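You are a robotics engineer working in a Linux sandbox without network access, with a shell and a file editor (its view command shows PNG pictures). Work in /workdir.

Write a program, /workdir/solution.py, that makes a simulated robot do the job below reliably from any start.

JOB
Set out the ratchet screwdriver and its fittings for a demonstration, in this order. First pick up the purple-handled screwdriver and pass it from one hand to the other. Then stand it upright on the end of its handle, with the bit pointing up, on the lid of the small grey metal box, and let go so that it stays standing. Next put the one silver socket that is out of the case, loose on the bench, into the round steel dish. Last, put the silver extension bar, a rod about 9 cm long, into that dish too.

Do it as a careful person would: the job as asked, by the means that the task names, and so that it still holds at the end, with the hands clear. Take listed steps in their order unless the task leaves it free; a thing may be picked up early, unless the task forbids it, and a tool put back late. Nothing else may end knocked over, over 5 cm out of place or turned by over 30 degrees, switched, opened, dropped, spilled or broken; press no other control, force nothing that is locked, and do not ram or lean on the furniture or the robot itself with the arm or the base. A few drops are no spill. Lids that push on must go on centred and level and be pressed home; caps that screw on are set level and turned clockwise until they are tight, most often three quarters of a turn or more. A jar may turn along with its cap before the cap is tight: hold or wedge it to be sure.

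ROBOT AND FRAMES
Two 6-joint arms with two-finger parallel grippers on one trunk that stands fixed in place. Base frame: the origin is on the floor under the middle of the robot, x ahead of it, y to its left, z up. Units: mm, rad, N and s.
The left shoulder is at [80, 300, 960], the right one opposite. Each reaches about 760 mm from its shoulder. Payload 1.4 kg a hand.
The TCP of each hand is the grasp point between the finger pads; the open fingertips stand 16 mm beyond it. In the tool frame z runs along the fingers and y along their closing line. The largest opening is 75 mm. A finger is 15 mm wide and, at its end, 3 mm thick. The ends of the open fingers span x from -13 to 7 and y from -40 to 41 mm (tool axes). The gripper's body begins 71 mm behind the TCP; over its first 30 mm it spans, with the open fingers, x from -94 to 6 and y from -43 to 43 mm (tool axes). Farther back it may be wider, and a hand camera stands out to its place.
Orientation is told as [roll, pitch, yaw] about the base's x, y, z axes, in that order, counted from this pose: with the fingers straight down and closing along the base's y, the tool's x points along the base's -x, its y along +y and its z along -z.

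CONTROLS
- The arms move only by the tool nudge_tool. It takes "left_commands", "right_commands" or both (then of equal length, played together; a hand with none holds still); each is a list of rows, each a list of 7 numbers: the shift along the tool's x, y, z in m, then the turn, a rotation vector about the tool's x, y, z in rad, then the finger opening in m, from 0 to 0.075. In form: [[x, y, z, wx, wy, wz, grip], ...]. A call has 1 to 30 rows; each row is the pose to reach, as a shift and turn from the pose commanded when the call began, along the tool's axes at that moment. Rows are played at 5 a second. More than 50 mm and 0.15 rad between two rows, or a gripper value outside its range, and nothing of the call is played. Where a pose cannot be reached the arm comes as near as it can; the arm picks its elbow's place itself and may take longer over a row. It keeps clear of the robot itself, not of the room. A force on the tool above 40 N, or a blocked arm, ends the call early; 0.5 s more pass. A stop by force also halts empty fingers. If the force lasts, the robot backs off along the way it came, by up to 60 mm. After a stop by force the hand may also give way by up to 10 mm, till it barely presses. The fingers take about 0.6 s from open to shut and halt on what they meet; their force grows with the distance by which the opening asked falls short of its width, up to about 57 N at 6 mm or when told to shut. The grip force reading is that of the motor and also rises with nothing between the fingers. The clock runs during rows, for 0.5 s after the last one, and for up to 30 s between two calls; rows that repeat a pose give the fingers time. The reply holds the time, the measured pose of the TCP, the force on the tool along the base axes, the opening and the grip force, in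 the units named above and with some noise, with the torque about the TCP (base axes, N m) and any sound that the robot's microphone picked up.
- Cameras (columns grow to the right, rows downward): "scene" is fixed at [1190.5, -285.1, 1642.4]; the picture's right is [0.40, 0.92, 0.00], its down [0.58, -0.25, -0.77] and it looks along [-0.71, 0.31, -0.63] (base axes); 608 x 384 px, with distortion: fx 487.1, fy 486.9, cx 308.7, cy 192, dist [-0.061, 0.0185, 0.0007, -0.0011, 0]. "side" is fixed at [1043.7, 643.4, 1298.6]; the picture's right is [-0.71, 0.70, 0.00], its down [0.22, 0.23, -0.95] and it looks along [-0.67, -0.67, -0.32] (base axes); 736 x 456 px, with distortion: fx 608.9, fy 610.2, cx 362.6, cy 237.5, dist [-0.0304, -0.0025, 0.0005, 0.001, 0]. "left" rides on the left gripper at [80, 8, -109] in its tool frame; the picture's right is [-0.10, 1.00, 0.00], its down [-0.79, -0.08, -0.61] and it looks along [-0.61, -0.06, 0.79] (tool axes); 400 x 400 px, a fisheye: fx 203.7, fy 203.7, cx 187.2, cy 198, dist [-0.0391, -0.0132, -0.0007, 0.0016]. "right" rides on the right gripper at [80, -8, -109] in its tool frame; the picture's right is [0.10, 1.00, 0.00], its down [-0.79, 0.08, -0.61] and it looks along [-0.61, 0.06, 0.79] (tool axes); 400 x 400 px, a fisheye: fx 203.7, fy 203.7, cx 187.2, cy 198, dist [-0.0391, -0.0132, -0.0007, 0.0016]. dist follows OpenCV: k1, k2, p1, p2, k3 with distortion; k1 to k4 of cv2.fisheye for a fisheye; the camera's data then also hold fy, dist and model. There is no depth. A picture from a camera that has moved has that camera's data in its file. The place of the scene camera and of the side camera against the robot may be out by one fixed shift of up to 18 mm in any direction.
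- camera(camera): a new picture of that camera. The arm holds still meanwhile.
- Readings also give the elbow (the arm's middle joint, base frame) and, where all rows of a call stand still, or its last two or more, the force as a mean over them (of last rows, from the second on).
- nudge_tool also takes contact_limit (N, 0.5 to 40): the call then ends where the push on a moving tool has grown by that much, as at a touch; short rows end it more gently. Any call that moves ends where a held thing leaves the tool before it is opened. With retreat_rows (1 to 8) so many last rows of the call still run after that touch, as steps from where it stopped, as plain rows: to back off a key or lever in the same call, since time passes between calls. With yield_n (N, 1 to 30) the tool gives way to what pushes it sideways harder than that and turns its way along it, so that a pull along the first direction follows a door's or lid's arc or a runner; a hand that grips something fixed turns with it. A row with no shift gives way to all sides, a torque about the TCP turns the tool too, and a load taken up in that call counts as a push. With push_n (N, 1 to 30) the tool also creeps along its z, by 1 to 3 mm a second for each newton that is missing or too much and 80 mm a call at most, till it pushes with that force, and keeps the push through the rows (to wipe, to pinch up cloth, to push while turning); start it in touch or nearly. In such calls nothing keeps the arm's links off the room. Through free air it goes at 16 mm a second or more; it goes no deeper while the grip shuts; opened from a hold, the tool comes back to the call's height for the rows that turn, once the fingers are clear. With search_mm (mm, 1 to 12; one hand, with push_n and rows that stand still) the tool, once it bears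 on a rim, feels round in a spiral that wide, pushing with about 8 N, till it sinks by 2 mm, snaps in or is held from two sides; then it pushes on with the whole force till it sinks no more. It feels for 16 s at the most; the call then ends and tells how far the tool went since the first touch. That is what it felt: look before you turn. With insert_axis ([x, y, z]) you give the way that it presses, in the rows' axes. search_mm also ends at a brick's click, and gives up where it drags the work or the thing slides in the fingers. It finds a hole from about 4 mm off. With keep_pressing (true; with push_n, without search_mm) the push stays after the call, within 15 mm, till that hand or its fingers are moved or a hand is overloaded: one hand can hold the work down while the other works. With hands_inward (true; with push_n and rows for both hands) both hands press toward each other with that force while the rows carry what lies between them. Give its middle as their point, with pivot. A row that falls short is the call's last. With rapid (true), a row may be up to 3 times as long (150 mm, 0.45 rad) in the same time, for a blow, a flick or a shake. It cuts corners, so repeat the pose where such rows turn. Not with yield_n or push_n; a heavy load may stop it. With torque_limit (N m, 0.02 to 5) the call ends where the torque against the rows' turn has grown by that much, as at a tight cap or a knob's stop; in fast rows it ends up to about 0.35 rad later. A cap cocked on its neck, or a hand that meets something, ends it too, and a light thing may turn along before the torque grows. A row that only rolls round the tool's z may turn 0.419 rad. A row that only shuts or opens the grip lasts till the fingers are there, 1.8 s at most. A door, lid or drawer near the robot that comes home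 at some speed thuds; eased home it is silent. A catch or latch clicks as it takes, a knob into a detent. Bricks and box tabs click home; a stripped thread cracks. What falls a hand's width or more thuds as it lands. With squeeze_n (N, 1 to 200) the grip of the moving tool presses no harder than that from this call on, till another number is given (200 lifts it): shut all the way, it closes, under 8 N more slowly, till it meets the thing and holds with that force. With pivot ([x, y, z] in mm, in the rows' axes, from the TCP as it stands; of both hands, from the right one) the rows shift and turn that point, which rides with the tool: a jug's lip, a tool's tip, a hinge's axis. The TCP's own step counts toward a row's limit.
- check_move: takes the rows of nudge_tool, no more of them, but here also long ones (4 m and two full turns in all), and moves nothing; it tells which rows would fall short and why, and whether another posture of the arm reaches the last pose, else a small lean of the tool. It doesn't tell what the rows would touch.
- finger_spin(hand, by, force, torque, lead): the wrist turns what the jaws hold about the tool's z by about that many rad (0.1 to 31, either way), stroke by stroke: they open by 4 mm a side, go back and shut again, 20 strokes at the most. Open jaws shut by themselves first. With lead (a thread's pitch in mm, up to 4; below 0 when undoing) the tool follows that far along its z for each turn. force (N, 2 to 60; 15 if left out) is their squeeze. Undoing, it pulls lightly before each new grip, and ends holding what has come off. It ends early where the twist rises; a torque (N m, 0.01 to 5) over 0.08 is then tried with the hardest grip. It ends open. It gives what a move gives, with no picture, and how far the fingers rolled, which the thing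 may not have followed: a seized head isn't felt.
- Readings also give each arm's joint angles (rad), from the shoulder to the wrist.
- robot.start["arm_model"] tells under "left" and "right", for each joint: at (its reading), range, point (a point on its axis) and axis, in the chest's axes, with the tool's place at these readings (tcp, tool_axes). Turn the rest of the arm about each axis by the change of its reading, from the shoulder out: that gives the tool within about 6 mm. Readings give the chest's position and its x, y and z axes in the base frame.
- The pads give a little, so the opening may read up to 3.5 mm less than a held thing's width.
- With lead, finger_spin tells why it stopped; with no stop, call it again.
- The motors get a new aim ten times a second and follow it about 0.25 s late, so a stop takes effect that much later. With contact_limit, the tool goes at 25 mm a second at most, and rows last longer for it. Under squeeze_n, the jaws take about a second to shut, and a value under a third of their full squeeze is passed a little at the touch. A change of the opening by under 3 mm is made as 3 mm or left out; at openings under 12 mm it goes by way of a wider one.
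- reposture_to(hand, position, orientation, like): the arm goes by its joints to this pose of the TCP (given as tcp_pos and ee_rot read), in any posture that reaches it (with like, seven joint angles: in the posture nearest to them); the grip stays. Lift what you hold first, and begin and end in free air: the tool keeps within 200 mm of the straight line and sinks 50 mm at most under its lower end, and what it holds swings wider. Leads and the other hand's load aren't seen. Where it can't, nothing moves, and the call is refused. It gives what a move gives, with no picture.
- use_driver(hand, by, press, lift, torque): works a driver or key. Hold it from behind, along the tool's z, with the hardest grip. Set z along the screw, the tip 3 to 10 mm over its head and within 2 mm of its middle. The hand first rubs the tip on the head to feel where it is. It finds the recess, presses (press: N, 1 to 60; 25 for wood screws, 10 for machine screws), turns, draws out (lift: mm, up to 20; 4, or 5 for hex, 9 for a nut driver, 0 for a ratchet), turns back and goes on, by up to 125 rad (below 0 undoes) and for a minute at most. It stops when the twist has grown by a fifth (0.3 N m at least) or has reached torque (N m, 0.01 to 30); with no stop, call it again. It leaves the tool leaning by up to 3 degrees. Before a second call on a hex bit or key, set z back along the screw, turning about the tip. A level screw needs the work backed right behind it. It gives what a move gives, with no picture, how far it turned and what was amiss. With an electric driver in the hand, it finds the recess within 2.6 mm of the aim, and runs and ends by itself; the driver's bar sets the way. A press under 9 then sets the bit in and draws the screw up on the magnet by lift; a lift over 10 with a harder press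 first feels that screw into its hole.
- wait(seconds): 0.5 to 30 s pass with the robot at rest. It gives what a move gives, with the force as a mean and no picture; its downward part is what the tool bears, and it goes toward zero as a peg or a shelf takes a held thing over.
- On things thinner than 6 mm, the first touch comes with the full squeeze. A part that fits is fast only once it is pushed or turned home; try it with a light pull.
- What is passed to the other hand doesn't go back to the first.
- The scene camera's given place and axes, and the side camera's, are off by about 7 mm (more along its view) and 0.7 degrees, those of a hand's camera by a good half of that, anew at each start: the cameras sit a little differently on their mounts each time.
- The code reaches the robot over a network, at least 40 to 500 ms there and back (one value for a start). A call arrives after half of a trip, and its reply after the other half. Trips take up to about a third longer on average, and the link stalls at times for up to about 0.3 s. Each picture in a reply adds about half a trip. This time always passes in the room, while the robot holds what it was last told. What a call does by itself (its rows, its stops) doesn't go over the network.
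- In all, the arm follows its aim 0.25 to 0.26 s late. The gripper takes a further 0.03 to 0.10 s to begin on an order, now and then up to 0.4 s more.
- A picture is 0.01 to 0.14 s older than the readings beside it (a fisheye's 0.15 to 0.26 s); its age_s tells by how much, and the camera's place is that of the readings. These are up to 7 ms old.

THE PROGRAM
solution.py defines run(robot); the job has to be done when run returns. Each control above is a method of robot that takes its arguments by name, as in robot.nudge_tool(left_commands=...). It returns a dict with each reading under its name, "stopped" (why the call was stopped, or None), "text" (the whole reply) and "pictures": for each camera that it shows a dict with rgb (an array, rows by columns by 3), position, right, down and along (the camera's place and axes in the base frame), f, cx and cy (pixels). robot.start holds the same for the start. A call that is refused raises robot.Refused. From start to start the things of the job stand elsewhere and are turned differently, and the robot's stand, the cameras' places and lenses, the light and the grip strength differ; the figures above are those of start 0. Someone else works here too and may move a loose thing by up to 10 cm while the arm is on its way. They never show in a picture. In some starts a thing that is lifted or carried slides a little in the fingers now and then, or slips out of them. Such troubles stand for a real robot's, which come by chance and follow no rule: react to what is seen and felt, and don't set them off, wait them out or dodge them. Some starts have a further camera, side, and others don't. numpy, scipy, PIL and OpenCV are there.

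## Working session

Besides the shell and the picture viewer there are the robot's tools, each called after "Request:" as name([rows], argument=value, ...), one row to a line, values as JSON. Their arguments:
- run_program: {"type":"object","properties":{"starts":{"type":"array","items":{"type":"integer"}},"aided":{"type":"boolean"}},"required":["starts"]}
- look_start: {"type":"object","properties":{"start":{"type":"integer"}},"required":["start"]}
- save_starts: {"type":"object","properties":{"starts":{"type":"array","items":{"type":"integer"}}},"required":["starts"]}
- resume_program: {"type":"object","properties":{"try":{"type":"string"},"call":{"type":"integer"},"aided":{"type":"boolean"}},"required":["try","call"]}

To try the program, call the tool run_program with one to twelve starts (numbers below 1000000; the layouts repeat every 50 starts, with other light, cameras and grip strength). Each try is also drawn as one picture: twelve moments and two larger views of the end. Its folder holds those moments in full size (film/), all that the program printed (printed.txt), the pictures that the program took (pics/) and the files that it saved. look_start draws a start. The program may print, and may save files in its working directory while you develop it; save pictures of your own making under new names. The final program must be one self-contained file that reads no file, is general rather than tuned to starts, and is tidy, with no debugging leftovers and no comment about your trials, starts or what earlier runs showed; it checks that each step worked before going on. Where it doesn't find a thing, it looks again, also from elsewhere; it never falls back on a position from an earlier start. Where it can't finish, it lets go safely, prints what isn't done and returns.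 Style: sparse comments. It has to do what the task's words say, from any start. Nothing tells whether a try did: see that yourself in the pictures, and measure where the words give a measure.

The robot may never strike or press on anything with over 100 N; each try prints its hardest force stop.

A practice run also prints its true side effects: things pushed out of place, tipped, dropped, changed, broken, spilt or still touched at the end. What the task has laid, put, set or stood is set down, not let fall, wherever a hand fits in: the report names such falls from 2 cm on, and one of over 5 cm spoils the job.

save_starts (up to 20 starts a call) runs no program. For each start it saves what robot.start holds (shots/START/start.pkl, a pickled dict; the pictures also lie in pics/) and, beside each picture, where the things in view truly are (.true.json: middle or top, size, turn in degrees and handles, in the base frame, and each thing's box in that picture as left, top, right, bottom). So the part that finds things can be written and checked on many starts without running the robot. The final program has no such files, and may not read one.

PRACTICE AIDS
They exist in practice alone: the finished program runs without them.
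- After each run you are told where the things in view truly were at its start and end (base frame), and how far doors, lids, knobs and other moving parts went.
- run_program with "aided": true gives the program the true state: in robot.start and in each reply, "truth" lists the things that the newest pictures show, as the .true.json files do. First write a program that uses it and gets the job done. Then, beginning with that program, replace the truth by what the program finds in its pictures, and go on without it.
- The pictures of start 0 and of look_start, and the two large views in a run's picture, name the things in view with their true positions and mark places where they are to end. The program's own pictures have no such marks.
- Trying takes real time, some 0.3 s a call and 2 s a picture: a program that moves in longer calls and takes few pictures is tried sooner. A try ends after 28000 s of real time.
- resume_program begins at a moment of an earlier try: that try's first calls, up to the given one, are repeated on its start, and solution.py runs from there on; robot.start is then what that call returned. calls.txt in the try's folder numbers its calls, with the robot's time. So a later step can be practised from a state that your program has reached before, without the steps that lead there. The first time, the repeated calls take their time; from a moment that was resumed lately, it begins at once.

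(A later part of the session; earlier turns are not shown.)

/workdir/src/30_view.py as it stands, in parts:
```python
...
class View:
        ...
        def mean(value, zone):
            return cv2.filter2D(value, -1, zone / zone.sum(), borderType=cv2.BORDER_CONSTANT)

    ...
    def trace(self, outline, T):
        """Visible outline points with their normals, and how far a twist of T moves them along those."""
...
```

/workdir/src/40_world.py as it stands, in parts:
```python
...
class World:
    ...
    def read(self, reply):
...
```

```bash
cd /workdir && ls dev; cat dev/build.sh; cat dev/debug.py 2>/dev/null | head -150
```

```text
appr.py
build.sh
camerr.py
camu.py
cmp.py
debug.py
dishes.py
e1.py
e2.py
e3.py
e4.py
ed.py
errs.py
errs2.py
est.py
est2.py
exp_common.py
fing.py
fing2.py
fric.py
fric2.py
grips.py
heights.py
kin0.py
lib.py
logs.py
mont.py
moves.py
opt_driveronly.py
opt_drop.py
opt_dropleft.py
opt_noside.py
pts.py
reach.py
replay.py
score.py
shape.py
show.py
slips.py
state.py
sysid.py
sysid2.py
sysid3.py
sysid4.py
sysid_data.py
t_all.py
t_cand.py
t_cover.py
t_dish.py
t_false.py
t_far.py
t_gal.py
t_plan.py
t_reg.py
t_rel.py
t_route.py
t_route2.py
t_seq.py
t_static.py
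tr.py
track.py
x_appr.py
x_sum.py
zoom.py
zs.py
#!/bin/bash
cd /workdir
if [ "$1" = final ]; then cat src/*.py > solution.py; else cat src/*.py dev/debug.py > solution.py; for f in "$@"; do cat dev/opt_$f.py >> solution.py; done; fi
python3 -c "import ast;ast.parse(open('/workdir/solution.py').read())" && wc -l solution.py


# ================= dev-only logging =================
import pickle, time, traceback
np.set_printoptions(precision=1, suppress=True, linewidth=200)
_OPT={}
_NAMES={'box':'die-cast box','dish':'steel parts dish','socket':'thirteen millimetre socket','bar':'extension bar','driver':'ratchet screwdriver'}
def _truepose(name,T):
    n=_NAMES[name]
    if n not in T: return None
    t=T[n];c=np.array(t['centre'])
    if name=='box': return pose([*c[:2],900],about(Z,np.radians(t['yaw'])))
    if name=='dish': return pose([*c[:2],900])
    if name=='socket': return pose([*c[:2],np.mean(t['foot_top_z'])])
    if name=='bar': return pose(c)
    if 'cross-head bit' in T: d=unit(np.array(T['cross-head bit']['centre'])-c)
    elif 'ratchet collar' in T: d=unit(np.array(T['ratchet collar']['axis']))
    else: return None
    return pose(c-53.5*d,aligning(Z,d))
class _Spy:
    def __init__(s,robot):
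        s.r=robot;s.start=dict(robot.start);s.start['pictures']={k:v for k,v in robot.start['pictures'].items() if k not in _OPT.get('drop',())};s.Refused=robot.Refused;s.log=[('start',{},dict(robot.start))];s.truth={t['name']:t for t in robot.start.get('truth',[])};s.t=0
    def __getattr__(s,name):
        def call(**kw):
            try: r=getattr(s.r,name)(**kw)
            except s.Refused as e:
                print('   REFUSED',name,e);s.log.append((name,kw,str(e)));raise
            s.log.append((name,kw,dict(r)));s.t=r.get('time',s.t)
            if name=='camera': s.truth={t['name']:t for t in r.get('truth',[])}
            extra=[l for l in r['text'].split('\n') if l and not l.startswith(('time','left_','right_','chest','left joints','right joints','taken','stops so far'))]
            if extra or r['stopped']: print('   TEXT',r['stopped'],extra)
            return r
        return call
_depth=[0]
def _trace(cls,name):
    f=getattr(cls,name)
    def g(self,*a,**k):
        print(' '*_depth[0]+f'[{len(self.robot.log)-1} t{self.robot.t:.0f}] {name}',*[x for x in a if isinstance(x,str)])
        _depth[0]+=1
        try: return f(self,*a,**k)
        finally: _depth[0]-=1
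    setattr(cls,name,g)
for _n,_f in list(vars(Job).items()):
    if callable(_f) and _n not in('__init__','persist','confirm','feel','park','glance','feasible','standing','miss','know'): _trace(Job,_n)
def _wrapmove(name):
    f=getattr(Rig,name)
    def g(self,hand,tool,*a,**k):
        n=len(self.robot.log);r=f(self,hand,tool,*a,**k);e=twist_to(tool,self.world.tool(hand))
        print(' '*_depth[0]+f'. {name} {hand} x{len(self.robot.log)-n} to',tool[:3,3].round(),'err',e[:3],np.degrees(e[3:]),'lag',np.degrees(self.lag[hand]),'w',self.world.opening[hand],'F',np.array(self.reply[hand+'_wrist_force']).round());return r
    setattr(Rig,name,g)
_wrapmove('travel');_wrapmove('slide');_wrapmove('lower')
_clasp=Rig.clasp
def _g(self,hand,opening):
    _clasp(self,hand,opening);print(' '*_depth[0]+f'. clasp {hand} {opening:.0f} -> {self.world.opening[hand]}')
Rig.clasp=_g
_locate=World.locate;_seen={}
def _loc(self,view,name,search):
    m=_locate(self,view,name,search);_seen[name]=m;return m
World.locate=_loc
_look=Rig.look
def _g(self,camera,names,*a,**k):
    _seen.clear();t0=time.process_time();r=_look(self,camera,names,*a,**k);line=' '*_depth[0]+f'o {len(self.robot.log)-1} {camera}'
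    for n,m in _seen.items():
        line+=f' | {n} {m:.2f}'
        if n in self.world.things:
            T=self.world.thing(n);U=_truepose(n,self.robot.truth)
            if U is None: line+=' @'+str(T[:3,3].round())
            else: line+=' '+str(T[:3,3]-U[:3,3])
            if n=='driver' and T[2,2]>.9: line+=' tilt'+str(np.degrees(T[:2,2]))+(' true'+str(np.degrees(U[:2,2]))+' z%.1f'%U[2,3] if U is not None else '')
    print(line,'%.1fs'%(time.process_time()-t0));self.robot.worlds.append((len(self.robot.log)-1,camera,copy.deepcopy(vars(self.world))));return r
Rig.look=_g
def _wrapplan(name):
    f=globals()[name]
    def g(*a,**k):
        _depth[0]+=100
        try: r=f(*a,**k)
        finally: _depth[0]-=100
        if _depth[0]<100:
            with np.printoptions(precision=2): print(' '*_depth[0]+f'* {name}',*[(x[:3,3] if isinstance(x,np.ndarray) and x.shape==(4,4) else round(x,1) if isinstance(x,float) else x) for x in r])
        return r
    globals()[name]=g
for _n in [n for n in globals() if n.startswith('plan_')]: _wrapplan(_n)
_nov=novelty
def novelty(*a):
    r=_nov(*a);print(' '*_depth[0]+'* novelty %.3f'%r);return r
_ops=[];_main=[None];_in=[0]
def _wrapop(name):
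    f=getattr(World,name)
    def g(self,*a):
        if _main[0] is None: _main[0]=self
        if self is _main[0] and not _in[0]: _ops.append((name,len(_spy[0].log)-1,[x.name if isinstance(x,View) else None if isinstance(x,dict) else x for x in a]))
        _in[0]+=1
        try: return f(self,*a)
        finally: _in[0]-=1
    setattr(World,name,g)
for _n in('read','calibrate','register','locate','grip','loosen','put','forget'): _wrapop(_n)
_spy=[None]
_run=run
def run(robot):
    spy=_Spy(robot);spy.worlds=[];_spy[0]=spy;_main[0]=None;_ops.clear()
    import io,contextlib,sys
    buf=io.StringIO();real=sys.stdout
    try:
        with contextlib.redirect_stdout(buf):
            try: _run(spy)
            except Exception: print('CRASH',traceback.format_exc())
    finally:
        text=buf.getvalue();open('trace.txt','w').write(text)
        print('\n'.join(l for l in text.split('\n') if l.startswith(('Trouble','Not done','CRASH')) or 'REFUSED' in l)[:700]);print('calls',len(spy.log),'t',spy.t)
        if type(robot).__name__!='Fake': pickle.dump((spy.log,spy.worlds),open('log.pkl','wb'));pickle.dump(_ops,open('ops.pkl','wb'))
```

```bash
cd /workdir && sed -n '/watch_driver/,/stow socket/p' runs/026_start169/trace.txt | grep -v '^ *o ' | cut -c1-220 | tail -22
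cat > /tmp/r.py <<'E'
import pickle,sys,numpy as np
np.set_printoptions(precision=2,suppress=True,linewidth=200)
log,worlds=pickle.load(open(f'/workdir/runs/{sys.argv[1]}/log.pkl','rb'))
for i in range(int(sys.argv[2]),int(sys.argv[3])+1):
    n,kw,r=log[i]
    t={x['name']:x for x in r.get('truth',[])}
    d=t.get('ratchet screwdriver',{})
    print(i,n,r.get('time'),np.array(r.get('left_tcp_pos',[])),np.degrees(r.get('left_ee_rot',[])),r.get('left_wrist_force'),r.get('left_moment'),r.get('left_grip_width'),d.get('centre'),t.get('cross-head bit',{}).get('centre'), [l for l in r['text'].split('\n') if 'heard' in l])
E
python /tmp/r.py 026_start169 58 72
```

```text
  [58 t114] watch_driver
  . slide left x1 to [ 481.  200. 1027.] err [-0.1  0.4 -0.4] [ 0.2 -0.1 -0.1] lag [-0.1 -0.  -0.  -2.9  0.3 -0.3] w 32.7 F [-0. -1.  0.]
  . slide left x1 to [ 481.  200. 1023.] err [0.5 0.2 3. ] [ 0.2 -0.7 -0.1] lag [-0.1  0.1  0.1 -2.6  0.2 -0.6] w 32.7 F [ 0. -0.  2.]
  . slide left x2 to [ 483.  200. 1026.] err [0.3 0.6 0. ] [-0.3 -0.1  0.3] lag [-0.2 -0.1 -0.8 -0.5  0.3 -0.2] w 32.7 F [ 1.  0. -2.]
  [64 t120] release left driver
   . clasp left 75 -> 75.1
  . slide left x1 to [ 441.  226. 1065.] err [ 3.3 -1.2  6.8] [-0.2 -1.  -0.1] lag [ 0.1 -0.5  0.1  0.6  0.4  0.1] w 75.1 F [ 3. -1.  0.]
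[70 t124] stow socket
58 nudge_tool 113.8 [ 478.1  199.  1032.9] [ 28.13 -87.38 -61.08] [0.6, 0.7, 0.5] [0.02, 0.04, 0.02] 32.7 [480.0, 201.0, 1000.0] [479.0, 201.0, 1154.0] []
59 camera None [] [] None None None [480.0, 201.0, 1000.0] [479.0, 201.0, 1154.0] []
60 nudge_tool 115.5 [ 478.5  198.7 1030.4] [ 30.19 -87.72 -63.43] [-0.3, -0.6, 0.4] [0.0, 0.08, 0.01] 32.7 [481.0, 200.0, 997.0] [479.0, 201.0, 1152.0] []
61 nudge_tool 117.2 [ 479.   198.5 1029.7] [ 44.69 -87.89 -77.92] [0.1, -0.5, 1.5] [0.04, 0.15, 0.01] 32.7 [481.0, 200.0, 997.0] [478.0, 201.0, 1151.0] []
62 nudge_tool 118.5 [ 479.3  198.9 1029.6] [ 42.97 -88.12 -76.2 ] [-3.1, -0.8, -2.0] [0.07, -0.11, 0.02] 32.7 [482.0, 200.0, 997.0] [478.0, 201.0, 1151.0] []
63 nudge_tool 119.8 [ 480.3  199.4 1029.7] [ 23.09 -88.12 -56.04] [0.8, 0.2, -2.2] [0.05, 0.01, 0.06] 32.7 [482.0, 200.0, 997.0] [480.0, 202.0, 1151.0] []
64 camera None [] [] None None None [482.0, 200.0, 997.0] [480.0, 202.0, 1151.0] []
65 nudge_tool 121.8 [ 480.3  198.2 1031.5] [ 35.29 -88.29 -68.3 ] [-1.0, 0.2, -1.1] [-0.03, 0.01, 0.03] 75.1 [468.0, 210.0, 996.0] [427.0, 239.0, 1141.0] []
66 nudge_tool 124.5 [ 441.2  223.8 1075.1] [  69.67  -88.41 -102.79] [3.2, -0.7, 0.3] [0.01, -0.05, 0.02] 75.1 [459.0, 215.0, 992.0] [393.0, 258.0, 1125.0] []
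67 camera None [] [] None None None [459.0, 215.0, 992.0] [393.0, 258.0, 1125.0] []
68 camera None [] [] None None None [459.0, 215.0, 992.0] [393.0, 259.0, 1124.0] []
69 camera None [] [] None None None [459.0, 215.0, 992.0] None []
70 camera None [] [] None None None [459.0, 215.0, 992.0] [393.0, 259.0, 1124.0] []
71 nudge_tool 135.1 [ 328.5  326.9 1090.8] [ -0.57 -36.21 -20.23] [-1.7, -0.6, -3.0] [-0.09, -0.03, 0.04] 75.1 [-42.0, 259.0, 151.0] None ['heard: thud, thud, thud, thud']
72 nudge_tool 140.6 [ 328.6  327.  1091. ] [ -0.57 -36.21 -20.23] [-1.5, -1.4, -2.8] [-0.02, -0.08, 0.03] 75.1 [-191.0, 239.0, 17.0] None ['heard: thud, thud']
```

```bash
cd /workdir && cat > dev/rels.py <<'E'
import pickle,sys,glob,re,numpy as np
from scipy.spatial.transform import Rotation as R
np.set_printoptions(precision=1,suppress=True,linewidth=200)
for d in sorted(glob.glob('/workdir/runs/*')):
    no=int(d.split('/')[-1][:3])
    if no<int(sys.argv[1]) or no>int(sys.argv[2]): continue
    try: tr=open(d+'/trace.txt').read()
    except: continue
    ms=re.findall(r'\[(\d+) t\d+\] release left driver\n *\. clasp left 75',tr)
    if not ms: continue
    log,worlds=pickle.load(open(d+'/log.pkl','rb'))
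    for m in ms:
        i=int(m)
        def st(j):
            r=log[j][2];t={x['name']:x for x in r.get('truth',[])}
            a=t.get('ratchet screwdriver',{}).get('centre');b=t.get('cross-head bit',{}).get('centre')
            return (np.array(a),np.array(b)) if a and b else (np.array(a) if a else None,None)
        j=i
        while log[j][0]!='nudge_tool' or 'left_commands' not in log[j][1]: j-=1
        r0,r1=log[j][2],log[i+1][2]
        if r0['left_tcp_pos'][2]<1000: continue
        A=R.from_euler('xyz',r0['left_ee_rot']).as_matrix()*[-1,1,-1];B=R.from_euler('xyz',r1['left_ee_rot']).as_matrix()*[-1,1,-1]
        f=A[:,2]*[1,1,0];f/=np.linalg.norm(f);F=np.array([f,np.cross([0,0,1],f),[0,0,1]])
        dp=F@(np.array(r1['left_tcp_pos'])-r0['left_tcp_pos']);dr=F@np.degrees(R.from_matrix(B@A.T).as_rotvec())
        def tilt(j):
            a,b=st(j)
            return np.degrees((F@(b-a))[:2]/154) if b is not None else None
        print(d.split('/')[-1][:3],d.split('start')[-1].ljust(4),'move',dp,dr,'F',F@r0['left_wrist_force'],'M',(F@r0['left_moment']*10),'tilt',tilt(j),tilt(i+1),tilt(i+2),'z',st(j)[0][2] if st(j)[0] is not None else None, 'w',r0['left_grip_width'],r0['left_grip_force'])
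E
python dev/rels.py 17 26
```

```text
017 13   move [ 1.3 -0.2  2.7] [ 0.1 -0.2  0.1] F [-2.7  0.2 -2.5] M [ 0.1 -1.3  0.3] tilt [-0.5  0.1] [0. 0.] [0. 0.] z 997.0 w 32.4 52.3
017 14   move [1.4 1.  4.5] [ 0.4 -0.8 -0.2] F [-1.6 -0.8 -2.2] M [ 0.5 -1.1 -0.1] tilt [-0.6 -0.4] [0. 0.] [0. 0.] z 997.0 w 31.7 60.1
017 19   move [0.7 1.2 2. ] [ 0.2 -0.3  0.2] F [-2.2 -1.  -2.1] M [ 0.6 -0.9 -0.3] tilt [-0.5  0.1] [0. 0.] [0. 0.] z 997.0 w 32.6 53.8
017 25   move [-0.2 -0.3 -0.3] [-0.   0.1 -0.2] F [-4.4  0.4 -2.2] M [-0.6 -0.9  0. ] tilt [-0.5  0.1] [0. 0.] [0. 0.] z 997.0 w 31.7 60.1
017 26   move [1.1 0.3 3.5] [ 0.6 -0.8  0. ] F [-1.9 -1.   0.3] M [-0.3  0.9  0. ] tilt [-1.   0.1] [0. 0.] [0. 0.] z 997.0 w 32.5 53.7
017 28   move [1.  0.3 2.1] [ 0.3 -0.3 -0. ] F [-2.9 -2.6 -0.7] M [ 1.3 -0.9  0.3] tilt [-0.5  0.1] [0. 0.] [0. 0.] z 997.0 w 31.4 50.6
018 10   move [1.  1.3 4.1] [ 0.6 -1.   0.2] F [-1.2 -0.2 -0.5] M [-0.1  0.2 -0.4] tilt [-0.8 -0. ] [0. 0.] [0. 0.] z 997.0 w 32.5 57.1
018 15   move [ 0.2 -0.1  1.2] [ 0.3 -0.1 -0.1] F [-1.9 -1.  -0.9] M [-0.7  0.2  0.4] tilt [-1.  -0.1] [0. 0.] [ 0.3 -0.2] z 997.0 w 32.7 53.9
018 20   move [ 0.6 -0.   3.5] [-0.2 -0.8 -0.1] F [-2.5  0.  -1.9] M [-0.   0.1  0.1] tilt [-0.8 -0. ] [0. 0.] [0. 0.] z 997.0 w 32.2 55.2
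018 22   move [0.7 0.9 1.9] [ 0.1 -0.5  0.3] F [-0.3 -1.1 -1.4] M [ 0.7 -0.7 -0.6] tilt [-0.7  0.5] [0. 0.] [0. 0.] z 997.0 w 32.6 49.9
018 25   move [0.5 0.3 2.6] [-0.1 -0.6  0. ] F [-0.4 -1.1  0.7] M [0.1 1.2 0. ] tilt [-0.7  0.5] [0. 0.] [0. 0.] z 997.0 w 32.5 60.2
018 27   move [0.5 0.8 5.3] [ 0.3 -1.2 -0. ] F [-0.4  0.7 -1.9] M [-0.3  0.4 -0.5] tilt [-0.4  0.6] [0. 0.] [0. 0.] z 997.0 w 32.8 56.4
019 54   move [1.3 2.1 7. ] [ 1. -1.  0.] F [-2.4 -2.9 -1.6] M [ 0.1 -0.1  0. ] tilt [ 0.  -0.5] [0.5 0. ] [0. 0.] z 997.0 w 27.9 55.8
020 59   move [ 0.9 -0.4  4. ] [ 0.4 -0.9 -0.1] F [ 0.6 -0.  -1.1] M [0.6 0.1 0.5] tilt [-0.3  0.3] None None z 997.0 w 31.0 58.2
020 65   move [ -0.5  -9.6 -21.5] [-5.2  3.2 -2.1] F [-0.9  0.1  3.5] M [2.1 0.7 1. ] tilt [0.2 3.7] [1.1 9.8] [-29.2  11.7] z 997.0 w 31.3 54.1
020 65   move [0.7 1.7 3.9] [ 1.3 -0.8  0.2] F [ 1.   1.5 -0.7] M [-1.3  0.2  0.5] tilt [0. 0.] [0. 0.] [0. 0.] z 997.0 w 32.3 53.3
020 70   move [1.7 1.1 5.5] [ 0.5 -0.6 -0. ] F [ 0.1  0.2 -3.9] M [ 0.1 -1.6 -0.3] tilt [-0.3  0.3] [0. 0.] [0. 0.] z 997.0 w 31.0 54.5
021 100  move [0.7 0.5 2.9] [ 0.5 -0.6  0.1] F [-0.1  0.6 -0.8] M [-0.1 -0.2 -0.2] tilt [0.3 1.3] [0. 0.] [0. 0.] z 997.0 w 31.3 52.0
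021 101  move [0.8 0.9 3.2] [ 0.7 -0.7  0.1] F [-0.6 -2.2 -2.4] M [ 0.7 -1.5 -0.3] tilt [-0.6  1. ] [-0.   0.5] [0. 0.] z 997.0 w 32.4 57.8
021 102  move [1.  0.5 3.5] [ 0.4 -0.8  0.1] F [-0.6  0.4 -0.4] M [-0.3  0.3 -0.1] tilt [-0.8 -0.1] [0. 0.] [0. 0.] z 997.0 w 32.3 51.5
021 103  move [-0.3 -0.3  3.5] [-0.1 -0.5 -0.2] F [ 3.  -1.1  0.1] M [0.3 0.6 0.8] tilt [-0.8 -0. ] [0. 0.] [0. 0.] z 997.0 w 32.2 55.5
021 104  move [0.  0.1 1.3] [ 0.2 -0.3 -0. ] F [ 0.8  0.3 -1.4] M [ 0.2 -0.1  0. ] tilt [0. 0.] [0. 0.] [0. 0.] z 997.0 w 32.3 56.2
021 105  move [1.3 0.9 5.4] [ 0.7 -1.2  0.1] F [-1.9 -0.7 -0.1] M [-0.1 -0.1  0.4] tilt [-1.1 -0.3] [0. 0.] [0. 0.] z 997.0 w 32.5 57.1
021 106  move [0.8 0.5 4.7] [ 0.4 -1.  -0.1] F [-1.3 -0.9  0. ] M [-0.   1.1  0. ] tilt [-0.8  0.3] [0. 0.] [0. 0.] z 997.0 w 32.0 53.9
021 107  move [0.2 0.3 8.7] [ 1.  -1.5 -0. ] F [ 1.1  1.1 -1.3] M [-0.1 -0.3  0. ] tilt [-0.3 -0.2] [0. 0.] [0. 0.] z 997.0 w 32.4 55.8
021 108  move [1.7 0.7 6.1] [ 0.2 -1.5 -0. ] F [-1.6  0.9 -0.1] M [ 0.3  1.6 -0.2] tilt [-0.5 -0.7] [0. 0.] [0. 0.] z 997.0 w 32.2 57.0
021 109  move [1.7 0.8 4.7] [ 0.2 -0.6  0.1] F [-2.2 -1.6 -1.8] M [ 0.5 -1.  -0.2] tilt [-0.8 -0.2] [0. 0.] [0.3 0.2] z 997.0 w 31.9 58.2
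021 111  move [ 1.1 -0.2  4.5] [ 0.3 -1.1 -0. ] F [-1.5 -0.7 -2. ] M [-0.1 -1.   0.2] tilt [-0.9  0.7] [0. 0.] [0. 0.] z 997.0 w 32.5 53.9
021 112  move [1.  1.1 4.2] [ 0.1 -1.   0.2] F [ 1.4  0.8 -2.7] M [ 0.8 -0.6 -0.3] tilt [-0.5  0.2] [0. 0.] [0. 0.] z 997.0 w 32.5 58.9
022 103  move [ 1.7 -1.   5.3] [-0.1 -0.8 -0.2] F [-3.  -0.7 -1.6] M [ 0.3 -1.2  0.8] tilt [-1.  -0.5] [0. 0.] [0. 0.] z 997.0 w 32.2 53.2
022 113  move [2.3 0.2 8.6] [ 0.1 -2.   0.1] F [-3.7 -0.6 -1.1] M [-0.2 -0.1  0.2] tilt [-0.5  0.1] [0. 0.] [0. 0.] z 997.0 w 32.8 51.8
022 114  move [2.2 0.9 5.2] [ 0.3 -0.7  0.1] F [-3.1 -1.5 -2.6] M [ 0.  -1.1  0. ] tilt [-0.5  0.1] [0. 0.] [0. 0.] z 997.0 w 32.0 60.0
022 115  move [2.  2.9 7.7] [ 1.1 -0.8 -0.2] F [-1.2 -2.2 -2.8] M [ 1.  -0.7 -0.1] tilt [-0.5 -0.1] [0. 0.] [0. 0.] z 997.0 w 32.0 54.2
022 116  move [ 1.8 -0.2  6.7] [ 0.8 -1.6 -0.3] F [-0.6 -1.7  0.3] M [-0.5  0.7  0.4] tilt [-0.3 -0.2] [0. 0.] [0. 0.] z 997.0 w 32.7 57.6
022 117  move [0.5 0.5 4.1] [ 0.  -1.   0.2] F [1.  1.1 1.1] M [-0.2  1.5 -0.2] tilt [-0.8 -0. ] [-0.3 -0.2] [0. 0.] z 997.0 w 32.2 53.7
022 118  move [0.2 0.4 0.2] [-0.  -0.1  0.1] F [-2.1  0.7 -1.2] M [-0.4 -1.1 -0.1] tilt [-0.7  0.5] [0.3 0.2] [0. 0.] z 997.0 w 32.5 50.9
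022 119  move [ 0.3 -0.   0.3] [ 0.  -0.  -0.1] F [-2.  -0.5 -0.9] M [ 0.5 -0.5 -0.4] tilt [-0.8  0.3] [0. 0.] [0. 0.] z 997.0 w 32.6 53.7
022 120  move [0.9 0.  4.7] [ 0.  -1.1  0. ] F [ 1.5 -0.2 -1.4] M [-0.   0.1  0.2] tilt [-0.5  0.1] [0. 0.] [0. 0.] z 997.0 w 32.5 55.2
022 121  move [3.2 0.9 5.4] [ 0.3 -0.6  0. ] F [-2.9 -1.5 -1.9] M [ 0.1 -1.2  0. ] tilt [-1.2  0.5] [0. 0.] [0. 0.] z 997.0 w 32.6 50.1
022 123  move [ 1.1 -0.6  4.6] [ 0.1 -1.1  0.1] F [-1.4 -0.6  0.8] M [-0.2  1.5  0.5] tilt [-1.   0.3] [0. 0.] [0. 0.] z 997.0 w 32.5 54.4
022 124  move [0.4 0.1 1.1] [ 0.1 -0.3 -0. ] F [-1.3 -0.2 -0.5] M [ 0.4 -0.9  0.1] tilt [-0.8 -0.9] [0. 0.] [0. 0.] z 997.0 w 32.2 51.6
023 103  move [2.  0.  5.7] [ 0.1 -1.1 -0. ] F [-3.1 -1.1 -1.5] M [-0.  -1.   0.4] tilt [-0.5  0.2] [0. 0.] [0. 0.] z 997.0 w 32.6 54.5
023 110  move [0.4 0.  1.1] [ 0.1 -0.1 -0. ] F [-1.2 -1.1 -2.9] M [ 0.5 -0.8  0.4] tilt [-1.3  0.1] [-0.3 -0.2] [0. 0.] z 997.0 w 31.5 57.1
023 122  move [0.8 0.4 2.4] [ 0.4 -0.6  0.2] F [ 1.9  0.3 -0.7] M [-0.5  1.2  0.3] tilt [-1.   0.3] [0. 0.] [0. 0.] z 997.0 w 32.7 49.7
023 125  move [ 3.  -0.7 11.3] [-0.3 -2.7 -0.1] F [ 1.2  0.8 -0.8] M [-0.2  0.2  0.2] tilt [-0.5  0.1] [0. 0.] [0. 0.] z 997.0 w 32.5 60.4
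023 126  move [0.1 0.1 0.5] [0.1 0.1 0.1] F [-1.5 -1.8 -1.8] M [ 0.4 -0.4 -0.1] tilt [-0.8 -0.1] [0. 0.] [0. 0.] z 997.0 w 31.4 53.1
023 127  move [ 1.4 -0.   6.4] [ 0.4 -1.5 -0. ] F [-1.5 -0.4 -0.2] M [-0.2  0.2  0. ] tilt [0. 0.] [0. 0.] [0. 0.] z 997.0 w 32.6 56.9
023 128  move [1.1 0.9 4. ] [ 0.4 -0.6 -0.2] F [-2.6 -2.  -1.8] M [ 0.7 -1.   0.1] tilt [-0.5  0.1] [0. 0.] [0. 0.] z 997.0 w 32.5 50.1
023 129  move [1.7 2.5 5.8] [ 0.9 -1.   0.4] F [-2.2 -0.4 -2.6] M [ 0.3 -1.2 -0.5] tilt [0.4 1.8] [0. 0.] [ 0.2 -0.3] z 997.0 w 31.8 55.8
023 158  move [1.1 0.8 3.6] [ 0.2 -0.6  0.2] F [-1.1  0.6 -3.1] M [ 0.4 -1.8 -1. ] tilt [-0.2  0.3] [0. 0.] [0. 0.] z 997.0 w 32.0 56.6
023 162  move [ 1.3 -0.   3. ] [ 0.2 -0.3 -0.3] F [-2.5 -3.1 -1.6] M [ 0.9 -1.   0.6] tilt [-0.7 -0.3] [0. 0.] [0. 0.] z 997.0 w 32.3 58.4
023 163  move [ 1.  -0.2  5.2] [-0.  -1.2 -0. ] F [-1.3  0.3  0.2] M [ 0.4  1.  -0.4] tilt [-0.8 -0. ] [0. 0.] [0. 0.] z 997.0 w 32.1 52.4
023 164  move [1.5 1.  4. ] [ 0.2 -0.7 -0. ] F [-1.7 -1.4 -2.4] M [ 1.1 -1.1  0. ] tilt [-0.8 -0.1] [0. 0.] [0. 0.] z 997.0 w 32.4 59.4
026 124  move [ 1.4 -0.4  5.8] [ 0.1 -1.3 -0.3] F [-0.2  0.2 -0.5] M [0.2 0.4 0.4] tilt [-0.5  0.1] [0. 0.] [0. 0.] z 997.0 w 32.8 51.8
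026 163  move [1.8 0.2 4.5] [ 0.  -0.6 -0. ] F [-3.9  0.4 -2.1] M [ 0.4 -1.3 -0.3] tilt [-0.8 -0. ] [0. 0.] [0. 0.] z 997.0 w 31.7 52.1
026 165  move [ 0.   1.1 -0.5] [-0.1  0.2  0.1] F [-2.3 -3.3 -1.6] M [ 0.6 -0.6 -0.2] tilt [-0.1  0.5] [0. 0.] [0.2 0.3] z 997.0 w 31.5 54.0
026 167  move [ 0.6 -0.3  2.6] [ 0.2 -0.5 -0.2] F [-1.1 -0.2 -2.5] M [ 0.1 -1.2 -0.4] tilt [-0.3 -0.2] [0. 0.] [0. 0.] z 997.0 w 31.9 54.0
026 168  move [ 1.9 -0.6  8.3] [-0.4 -2.1  0. ] F [-0.7  0.8  0.3] M [-0.2  1.   0.1] tilt [-0.5  0.2] [0. 0.] [0. 0.] z 997.0 w 32.8 50.8
026 169  move [ 0.7 -1.   1.8] [ 0.2 -0.3 -0.1] F [ 0.6  0.6 -2.2] M [0.4 0.4 0.6] tilt [-1.   0.2] [-18.7   0.8] [-29.3   0.1] z 997.0 w 32.7 54.5
026 170  move [ 1.  -0.4  5.1] [ 0.2 -1.1 -0.4] F [-0.1  0.3  0. ] M [ 0.2  0.8 -0.1] tilt [-0.5  1. ] [0. 0.] [0. 0.] z 997.0 w 32.3 54.9
026 173  move [0.3 0.3 0.2] [ 0.1  0.  -0. ] F [-0.1  0.2 -2. ] M [-0.4 -1.   0. ] tilt [-1.3  0.1] [0. 0.] [0. 0.] z 997.0 w 32.3 54.3
026 174  move [1.2 0.  1.8] [ 0.1 -0.2 -0. ] F [-3.2 -2.4 -1.4] M [ 1.1 -0.8  0.8] tilt [-0.6 -0.4] [0. 0.] [0. 0.] z 997.0 w 32.4 51.9
026 175  move [ 2.2 -0.3  7.5] [-0.1 -1.9  0. ] F [-1.5  0.3  0.1] M [-0.3  0.2 -0.1] tilt [-0.7  0.5] [0. 0.] [0. 0.] z 998.0 w 32.7 59.8
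026 176  move [1.4 1.8 6.7] [ 1.1 -1.6  0.1] F [ 1.6  0.7 -0.4] M [-1.1  1.3 -0.1] tilt [-1.   0.1] [0. 0.] [0. 0.] z 997.0 w 32.5 53.1
026 177  move [1.1 0.2 5.5] [ 0.9 -1.2 -0.1] F [ 0.4 -0.3 -1.5] M [0.3 0.4 0.5] tilt None None None z 997.0 w 32.5 56.4
```

```bash
cd /workdir && cp solution.py /tmp/solution_dev_backup.py; sed -n 60,70p runs/026_start169/calls.txt | cut -c1-200; cat > solution.py <<'E'
import numpy as np
def show(tag,r):
    t={x['name']:x for x in r.get('truth',[])}
    print(tag,r.get('time'),r.get('left_tcp_pos'),r.get('left_grip_width'),r.get('left_grip_force'),t.get('ratchet screwdriver',{}).get('centre'),t.get('cross-head bit',{}).get('centre'),r.get('left_wrist_force'))
def run(robot):
    show('start',robot.start)
    for g in (75,75):
        show(g,robot.nudge_tool(left_commands=[[0,0,0,0,0,0,g/1000]]*3))
E
```

```text
60 115.5 s nudge_tool
61 117.2 s nudge_tool
62 118.5 s nudge_tool
63 119.8 s nudge_tool
64 119.9 s camera
65 121.8 s nudge_tool
66 124.5 s nudge_tool
67 124.7 s camera
68 126.1 s camera
69 127.4 s camera
70 127.9 s camera
```

Request:
resume_program(try="026_start169", call=64, aided=true)

```text
start 169: the program ran to its end; ended at 123 s after 2 calls; force stops 0; side effects: none; picture: runs/027_start169/film.png
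truly, at the start (base frame, mm): ratchet screwdriver middle [452.0, -300.0, 916.0], turned -90.0 degrees; box cover plate middle [480.0, 200.0, 941.0], turned -90.0 degrees; thirteen millimetre socket middle [512.0, -94.0, 912.0], turned 49.0 degrees; steel parts dish middle [736.0, 181.0, 921.0], turned -28.0 degrees; extension bar middle [624.0, -19.0, 906.0], turned -90.0 degrees; die-cast box middle [480.0, 200.0, 920.0], turned -90.0 degrees; ratchet collar middle [513.0, -300.0, 917.0], turned to -0.0 degrees (shut -24.0, open 24.0); back cover screw middle [508.0, 152.0, 941.0], turned -90.0 degrees; magnetic bit holder middle [560.0, -300.0, 919.0], turned to -0.0 degrees (shut 0.0, open 360.0); cross-head bit middle [606.0, -300.0, 920.0], turned -90.0 degrees
truly, at the end (base frame, mm): ratchet screwdriver middle [483.0, 199.0, 997.0], turned -5.0 degrees; box cover plate middle [480.0, 200.0, 941.0], turned -90.0 degrees; thirteen millimetre socket middle [512.0, -94.0, 912.0], turned 49.0 degrees; steel parts dish middle [736.0, 181.0, 921.0], turned -28.0 degrees; extension bar middle [624.0, -19.0, 906.0], turned -90.0 degrees; ratchet collar middle [483.0, 199.0, 1057.0], turned to 0.0 degrees (shut -24.0, open 24.0); magnetic bit holder middle [483.0, 199.0, 1105.0], turned to 0.0 degrees (shut 0.0, open 360.0); back cover screw middle [508.0, 152.0, 941.0], turned -90.0 degrees; front cover screw middle [452.0, 248.0, 941.0], turned -90.0 degrees; cross-head bit middle [483.0, 199.0, 1151.0], turned -5.0 degrees; die-cast box middle [480.0, 200.0, 920.0], turned -90.0 degrees
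truly, parts that move: ratchet collar turns from -24 (shut) to 24 (open) degrees: -0 at the start, -0 to -0 on the way, 0 at the end; magnetic bit holder turns from 0 (shut) to 360 (open) degrees: -0 at the start, -0 to -0 on the way, 0 at the end; clear bit cover turns from 0 (shut) to 200 (open) degrees: 200 at the start, 200 to 200 on the way, 200 at the end
start 119.9 [480.1, 198.9, 1029.7] 32.7 54.1 [482.0, 200.0, 997.0] [480.0, 202.0, 1151.0] [-0.9, -0.7, -1.9]
75 121.5 [480.4, 198.3, 1031.5] 75.1 0.0 [483.0, 199.0, 997.0] [485.0, 198.0, 1151.0] [-1.1, 0.0, -1.5]
75 122.8 [480.5, 198.3, 1031.6] 75.1 0.0 [483.0, 199.0, 997.0] [483.0, 199.0, 1151.0] [-0.1, 0.3, -1.0]
```

```bash
cd /workdir && cat > dev/x_rel.py <<'E'
import numpy as np, time
from scipy.spatial.transform import Rotation as R
np.set_printoptions(precision=1,suppress=True,linewidth=200)
def run(robot):
    r=robot.start;rng=np.random.default_rng(1)
    A=R.from_euler('xyz',r['left_ee_rot']).as_matrix()*[-1,1,-1]
    f=A[:,2]*[1,1,0];f/=np.linalg.norm(f);F=np.array([f,np.cross([0,0,1],f),[0,0,1]])
    def tilt(r):
        t={x['name']:x for x in r.get('truth',[])}
        a,b=t.get('ratchet screwdriver',{}).get('centre'),t.get('cross-head bit',{}).get('centre')
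        return np.degrees((F@(np.array(b)-a))[:2]/154) if a and b else np.array([99,99.])
    def go(step,g,n=1,hold=0,**k):
        s=A.T@F.T@np.array(step,float)/1000
        return robot.nudge_tool(left_commands=[[*(s*min(i+1,n)/n),0,0,0,g/1000] for i in range(n+hold)],**k)
    out=[]
    for k in range(24):
        t0=tilt(r);p0=np.array(r['left_tcp_pos']);w=r['left_grip_width']
        r=go([0,0,0.01],45);t1=tilt(r);dt=r['time']
        r=go([0,0,0],45);t2=tilt(r)
        out.append(f"{k} w{w} {t0} {t1} {t2} mv{F@(np.array(r['left_tcp_pos'])-p0)}")
        if np.abs(t2).max()>8: break
        go([0,0,0],45,hold=3)
        r=go([0,0,0],0,hold=2)
        e=rng.uniform(1,4);lat=rng.uniform(-1.5,1.5,2)
        r=go([0,0,8],0,3,2)
        r=go([0,0,-8-e],0,5,2)
        r=go([*lat,0],0,1,2)
        go_back=[-lat[0],-lat[1],e]
        t0=tilt(r)
        pending=go_back
        p0=np.array(r['left_tcp_pos']);w=r['left_grip_width']
        r=go([0,0,0.01],45);t1=tilt(r)
        r=go([0,0,0],45);t2=tilt(r)
        out.append(f"  P w{w} e{e:.1f} {lat} {t0} {t1} {t2} mv{F@(np.array(r['left_tcp_pos'])-p0)}")
        if np.abs(t2).max()>8: break
        go(go_back,45,1,3)
        r=go([0,0,0],0,hold=2)
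    print('\n'.join(out))
E
cp dev/x_rel.py solution.py
```

```text
(no output)
```

Request:
resume_program(try="026_start169", call=64, aided=true)

```text
start 169: the program ran to its end; ended at 477 s after 264 calls; force stops 0; side effects: driver is still touched; driver collar is still touched; picture: runs/028_start169/film.png
truly, at the start (base frame, mm): ratchet screwdriver middle [452.0, -300.0, 916.0], turned -90.0 degrees; box cover plate middle [480.0, 200.0, 941.0], turned -90.0 degrees; thirteen millimetre socket middle [512.0, -94.0, 912.0], turned 49.0 degrees; steel parts dish middle [736.0, 181.0, 921.0], turned -28.0 degrees; extension bar middle [624.0, -19.0, 906.0], turned -90.0 degrees; die-cast box middle [480.0, 200.0, 920.0], turned -90.0 degrees; ratchet collar middle [513.0, -300.0, 917.0], turned to -0.0 degrees (shut -24.0, open 24.0); back cover screw middle [508.0, 152.0, 941.0], turned -90.0 degrees; magnetic bit holder middle [560.0, -300.0, 919.0], turned to -0.0 degrees (shut 0.0, open 360.0); cross-head bit middle [606.0, -300.0, 920.0], turned -90.0 degrees
truly, at the end (base frame, mm): ratchet screwdriver middle [473.0, 202.0, 997.0], turned -6.0 degrees; box cover plate middle [480.0, 200.0, 941.0], turned -90.0 degrees; thirteen millimetre socket middle [512.0, -94.0, 912.0], turned 49.0 degrees; steel parts dish middle [736.0, 181.0, 921.0], turned -28.0 degrees; extension bar middle [624.0, -19.0, 906.0], turned -90.0 degrees; ratchet collar middle [475.0, 205.0, 1057.0], turned to -0.0 degrees (shut -24.0, open 24.0); magnetic bit holder middle [477.0, 207.0, 1105.0], turned to 0.0 degrees (shut 0.0, open 360.0); back cover screw middle [508.0, 152.0, 941.0], turned -90.0 degrees; front cover screw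 middle [452.0, 248.0, 941.0], turned -90.0 degrees; cross-head bit middle [478.0, 209.0, 1151.0], turned -6.0 degrees; die-cast box middle [480.0, 200.0, 920.0], turned -90.0 degrees
truly, parts that move: ratchet collar turns from -24 (shut) to 24 (open) degrees: -0 at the start, -0 to -0 on the way, -0 at the end; magnetic bit holder turns from 0 (shut) to 360 (open) degrees: -0 at the start, -0 to -0 on the way, 0 at the end
] [0. 0.] mv[0.  0.4 0.2]
5 w32.9 [0. 0.] [0. 0.] [0. 0.] mv[0.2 0.2 1. ]
  P w32.9 e2.4 [-1.1 -0.3] [0.6 0.4] [-1.3  0. ] [0. 0.] mv[-0.3 -0.6  0.6]
6 w32.9 [0.1 0.5] [0. 0.] [0. 0.] mv[0.  0.  0.1]
  P w32.9 e1.6 [-0.7  0.8] [0.1 0.5] [-0.2  0.3] [0. 0.] mv[ 0.1 -0.1  0. ]
7 w32.9 [0.1 0.5] [ 0.2 -0.3] [0. 0.] mv[ 0.2 -0.6  0. ]
  P w32.9 e1.8 [-0.   1.4] [0.4 0.7] [0.3 0.2] [0. 0.] mv[ 0.5  0.3 -2.4]
8 w32.7 [0.2 1. ] [ 0.2 -0.3] [0. 0.] mv[0.1 0.2 0.4]
  P w32.7 e3.9 [0.7 0.1] [-0.2  0.3] [ 0.2 -0.3] [0. 0.] mv[ 0.4 -0.2 -1.1]
9 w32.7 [0.1 0.5] [-0.3 -0.2] [0. 0.] mv[0.1 0.1 0.1]
  P w32.7 e1.8 [-1.   1.4] [0.4 0.7] [ 0.2 -0.3] [0. 0.] mv[0.5 0.5 2. ]
10 w32.7 [-0.3  1.1] [0. 0.] [0. 0.] mv[-0.   0.2  0. ]
  P w32.7 e2.5 [-1.2  0.4] [0.2 1. ] [0.3 0.2] [0. 0.] mv[-0.1  0.  -0.3]
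11 w32.7 [-0.1  0.8] [-0.2  0.3] [0. 0.] mv[ 0.2 -0.3  0. ]
  P w32.7 e3.3 [0.3 1.3] [0.2 1. ] [0. 0.] [0. 0.] mv[1.  1.2 0. ]
12 w32.7 [-0.2  1.7] [-1.7  3.3] [-2.7  4.9] mv[-0.1  0.3  0. ]
  P w31.9 e1.1 [ 0.1 -0.1] [-2.   1.8] [0. 0.] [0. 0.] mv[0.4 0.1 0. ]
13 w32.4 [-0.2  1.7] [0. 0.] [0. 0.] mv[0. 0. 0.]
  P w32.4 e1.2 [0.4 1.1] [0.1 1.9] [0. 0.] [0. 0.] mv[-0.1  0.4  0.1]
14 w32.4 [0.1 1.9] [-0.2  0.3] [0. 0.] mv[ 0.   0.  -0.1]
  P w32.4 e2.8 [-0.7  1. ] [0.1 1.9] [-0.6  0.9] [0. 0.] mv[ 0.4 -0.2  0.8]
15 w32.4 [-0.2  1.7] [-0.5  0.1] [0. 0.] mv[-0.2 -0.5 -2.1]
  P w32.4 e2.5 [0.  0.8] [0.4 2.1] [ 0.2 -0.3] [0. 0.] mv[0.5 0.9 0.6]
16 w32.4 [-0.1  2.2] [ 0.9 -0.7] [0. 0.] mv[-0.1  0.1  0. ]
  P w32.4 e1.4 [1.  0.5] [0.2 2.4] [-0.4 -0.7] [0. 0.] mv[ 0.5  0.5 -0.6]
17 w32.1 [-0.1  2.2] [-0.4  0.6] [0. 0.] mv[-0.1 -0.1  0. ]
  P w32.1 e3.4 [-0.9  0.9] [-0.4  2. ] [ 0.4 -0.6] [0. 0.] mv[-0.1  0.2 -0.1]
18 w32.1 [-0.1  2.2] [0. 0.] [0. 0.] mv[ 0.1 -0.2  0. ]
  P w32.1 e1.6 [-1.3  1.1] [0.2 2.4] [-0.1  0.8] [0. 0.] mv[ 0.   0.  -0.1]
19 w32.1 [-0.1  2.2] [ 0.2 -0.3] [0. 0.] mv[ 0.2 -0.3  0. ]
  P w32.1 e3.6 [ 1.1 -0.1] [-0.4  2. ] [0. 0.] [0. 0.] mv[0.5 0.9 0.9]
20 w32.1 [0.  2.7] [0. 0.] [0. 0.] mv[-0.2  0.3 -0.2]
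  P w32.1 e1.8 [-1.5  0.4] [0.7 3.1] [0. 0.] [0. 0.] mv[-0.2 -0.1  0.6]
21 w32.1 [-0.2  3. ] [0. 0.] [0. 0.] mv[ 0.1 -0.2  0.1]
  P w32.1 e3.2 [ 1.  -0.7] [0.  2.7] [-0.1  0.8] [0. 0.] mv[ 0.5  0.5 -1.5]
22 w32.1 [-0.2  3. ] [ 0.5 -0.1] [0. 0.] mv[0.1 0.1 0.1]
  P w32.1 e1.6 [0.4 0.9] [0.5 3.4] [0. 0.] [-0.3 -0.2] mv[0.5 0.5 1.4]
23 w31.6 [-0.4  3.3] [ 0.2 -0.3] [0.3 0.2] mv[-0.4  0.7  0. ]
  P w31.6 e3.9 [-1.  -0.1] [-0.2  3. ] [0.8 0.1] [0. 0.] mv[-0.5 -0.2 -1.2]
```

```bash
cd /workdir && cat > dev/x_rel.py <<'E'
import numpy as np, time, pickle
from scipy.spatial.transform import Rotation as R
np.set_printoptions(precision=1,suppress=True,linewidth=200)
def run(robot):
    r=robot.start;rng=np.random.default_rng(2)
    A=R.from_euler('xyz',r['left_ee_rot']).as_matrix()*[-1,1,-1]
    f=A[:,2]*[1,1,0];f/=np.linalg.norm(f);F=np.array([f,np.cross([0,0,1],f),[0,0,1]])
    def mid(r):
        t={x['name']:x for x in r.get('truth',[])}
        return t.get('ratchet screwdriver',{}).get('centre'),t.get('cross-head bit',{}).get('centre')
    def tilt(r):
        a,b=mid(r)
        return np.degrees((F@(np.array(b)-a))[:2]/154) if a and b else np.array([99,99.])
    def go(step,g,n=1,hold=0,**k):
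        s=A.T@F.T@np.array(step,float)/1000
        return robot.nudge_tool(left_commands=[[*(s*min(i+1,n)/n),0,0,0,g/1000] for i in range(n+hold)],**k)
    out=[];home=np.array(mid(r)[0],float);e=3;lat=np.zeros(2)
    for k in range(120):
        mode=(3,200,8)[k%3]
        t0=tilt(r);p0=np.array(r['left_tcp_pos']);w=r['left_grip_width']
        if mode<200: r=go([0,0,0.01],0,1,2,squeeze_n=mode)
        ts=tilt(r);fs=r['left_grip_force'];ms=F@(np.array(r['left_tcp_pos'])-p0)
        r=go([0,0,0.01],44);t1=tilt(r)
        r=go([0,0,0],44);t2=tilt(r)
        out.append((mode,w,fs,t0,ts,t1,t2,ms,F@(np.array(r['left_tcp_pos'])-p0)))
        if np.abs(t2).max()>12: break
        off=F@(np.array(mid(r)[0])-home)
        go([-lat[0],-lat[1],e],44,1,2,squeeze_n=200)
        r=go([0,0,0],0,hold=2)
        e=rng.uniform(3,7);lat=rng.uniform(-1.5,1.5,2)
        r=go([0,0,10],0,3,2)
        r=go([0,0,-10-e],0,5,2)
        r=go([*lat,0],0,1,2)
    pickle.dump(out,open('out.pkl','wb'));print(len(out))
E
cp dev/x_rel.py solution.py
```

```text
(no output)
```

Request:
resume_program(try="026_start169", call=64, aided=true)

```text
start 169: the program ran to its end; ended at 187 s after 49 calls; force stops 0; side effects: none; picture: runs/029_start169/film.png
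truly, at the start (base frame, mm): ratchet screwdriver middle [452.0, -300.0, 916.0], turned -90.0 degrees; box cover plate middle [480.0, 200.0, 941.0], turned -90.0 degrees; thirteen millimetre socket middle [512.0, -94.0, 912.0], turned 49.0 degrees; steel parts dish middle [736.0, 181.0, 921.0], turned -28.0 degrees; extension bar middle [624.0, -19.0, 906.0], turned -90.0 degrees; die-cast box middle [480.0, 200.0, 920.0], turned -90.0 degrees; ratchet collar middle [513.0, -300.0, 917.0], turned to -0.0 degrees (shut -24.0, open 24.0); back cover screw middle [508.0, 152.0, 941.0], turned -90.0 degrees; magnetic bit holder middle [560.0, -300.0, 919.0], turned to -0.0 degrees (shut 0.0, open 360.0); cross-head bit middle [606.0, -300.0, 920.0], turned -90.0 degrees
truly, at the end (base frame, mm): ratchet screwdriver middle [599.0, 216.0, 917.0], turned 44.0 degrees; box cover plate middle [480.0, 200.0, 941.0], turned -90.0 degrees; thirteen millimetre socket middle [512.0, -94.0, 912.0], turned 49.0 degrees; steel parts dish middle [736.0, 181.0, 921.0], turned -28.0 degrees; extension bar middle [624.0, -19.0, 906.0], turned -90.0 degrees; back cover screw middle [508.0, 152.0, 941.0], turned -90.0 degrees; front cover screw middle [452.0, 248.0, 941.0], turned -90.0 degrees; die-cast box middle [480.0, 200.0, 920.0], turned -90.0 degrees; ratchet collar middle [641.0, 172.0, 917.0], turned to 0.3 degrees (shut -24.0, open 24.0); magnetic bit holder middle [674.0, 138.0, 918.0], turned to 2.5 degrees (shut 0.0, open 360.0); cross-head bit middle [706.0, 105.0, 918.0], turned 44.0 degrees
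truly, parts that move: ratchet collar turns from -24 (shut) to 24 (open) degrees: -0 at the start, -0 to 0.3 on the way, 0.3 at the end; magnetic bit holder turns from 0 (shut) to 360 (open) degrees: -0 at the start, -0 to 2.5 on the way, 2.5 at the end
7
```

```bash
cd /workdir && cat > /tmp/o.py <<'E'
import pickle,sys,numpy as np,glob
np.set_printoptions(precision=1,suppress=True,linewidth=200)
out=pickle.load(open(glob.glob(f'/workdir/runs/{sys.argv[1]}*/out.pkl')[0],'rb'))
for m in sorted({o[0] for o in out}):
    s=[o for o in out if o[0]==m]
    print(m,len(s),'force',np.mean([o[2] for o in s]).round(1))
    for i,n in ((3,'t0'),(4,'ts'),(5,'t1'),(6,'t2')): print(' ',n,np.sort([np.linalg.norm(o[i]) for o in s])[::-1][:14])
    print('  mv',np.mean([o[7] for o in s],0),np.mean([o[8] for o in s],0))
for o in out[-2:]: print(o)
E
python /tmp/o.py 029
```

```text
3 3 force 6.8
  t0 [1.1 0.7 0.4]
  ts [1.2 1.1 0. ]
  t1 [6.1 1.1 0. ]
  t2 [57.4  0.   0. ]
  mv [ 0.3 -0.2  0. ] [ 0.4 -0.1  0.5]
8 2 force 9.0
  t0 [0.4 0.4]
  ts [0.4 0.4]
  t1 [0.8 0.4]
  t2 [0. 0.]
  mv [0.  0.2 0.1] [0.3 0.1 1. ]
200 2 force 53.8
  t0 [0.4 0.4]
  ts [0.4 0.4]
  t1 [1.3 0. ]
  t2 [0. 0.]
  mv [0. 0. 0.] [ 0.1 -0.3  0.6]
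(8, 32.9, 8.7, array([0.3, 0.2]), array([0.3, 0.2]), array([-0.4, -0.7]), array([0., 0.]), array([ 0. , -0.2,  0.1]), array([0.4, 0.3, 1.3]))
(3, 32.7, 6.7, array([0.6, 0.4]), array([1.1, 0.3]), array([ 6.1, -0.5]), array([ 55.9, -13. ]), array([1.3, 0.2, 0.3]), array([1.4, 0.6, 0.2]))
```

```bash
cd /workdir && cat > dev/x_rel.py <<'E'
import numpy as np, time, pickle
from scipy.spatial.transform import Rotation as R
np.set_printoptions(precision=1,suppress=True,linewidth=200)
def run(robot):
    S={'r':robot.start};rng=np.random.default_rng(3)
    def axes(): return R.from_euler('xyz',S['r']['left_ee_rot']).as_matrix()*[-1,1,-1]
    A=axes()
    f=A[:,2]*[1,1,0];f/=np.linalg.norm(f);F=np.array([f,np.cross([0,0,1],f),[0,0,1]])
    def mid():
        t={x['name']:x for x in S['r'].get('truth',[])}
        return t.get('ratchet screwdriver',{}).get('centre'),t.get('cross-head bit',{}).get('centre')
    def tilt():
        a,b=mid()
        return np.degrees((F@(np.array(b)-a))[:2]/154) if a and b else np.array([99,99.])
    def go(step,rot=(0,0,0),n=1,hold=2,g=0):
        A=axes();s=A.T@F.T@np.array(step,float)/1000;w=A.T@F.T@np.radians(rot)
        S['r']=robot.nudge_tool(left_commands=[[*(s*min(i+1,n)/n),*(w*min(i+1,n)/n),g/1000] for i in range(n+hold)])
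    out=[];home=np.array(mid()[0],float)
    for k in range(150):
        t0=tilt();r0=S['r'];c0=mid()[0];n=(2,3)[k%2]
        rows=[[0,0,1e-4*(i%2),0,0,0,0.040] for i in range(n)]+[[0,0,0,0,0,0,0]]*3
        S['r']=robot.nudge_tool(left_commands=rows)
        t1=tilt();mv=F@(np.array(S['r']['left_tcp_pos'])-r0['left_tcp_pos'])
        out.append((n,t0,t1,mv,c0,mid()[0],r0['left_grip_width'],r0['left_wrist_force'],S['r']['time']-r0['time']))
        if np.abs(t1).max()>25: break
        go([0,0,12],n=3)
        want=rng.uniform(-1.5,1.5,2)
        for _ in range(2):
            d=want-tilt();off=F@(home-mid()[0]);go([*(off[:2]+rng.uniform(-2,2,2)),0],[-d[1],d[0],0],2)
        go([0,0,home[2]-mid()[0][2]-rng.uniform(1,5)],n=5)
        for _ in range(3):
            if mid()[0][2]>997.5: go([0,0,-2])
    pickle.dump(out,open('out.pkl','wb'));print(len(out))
E
cp dev/x_rel.py solution.py
```

```text
(no output)
```

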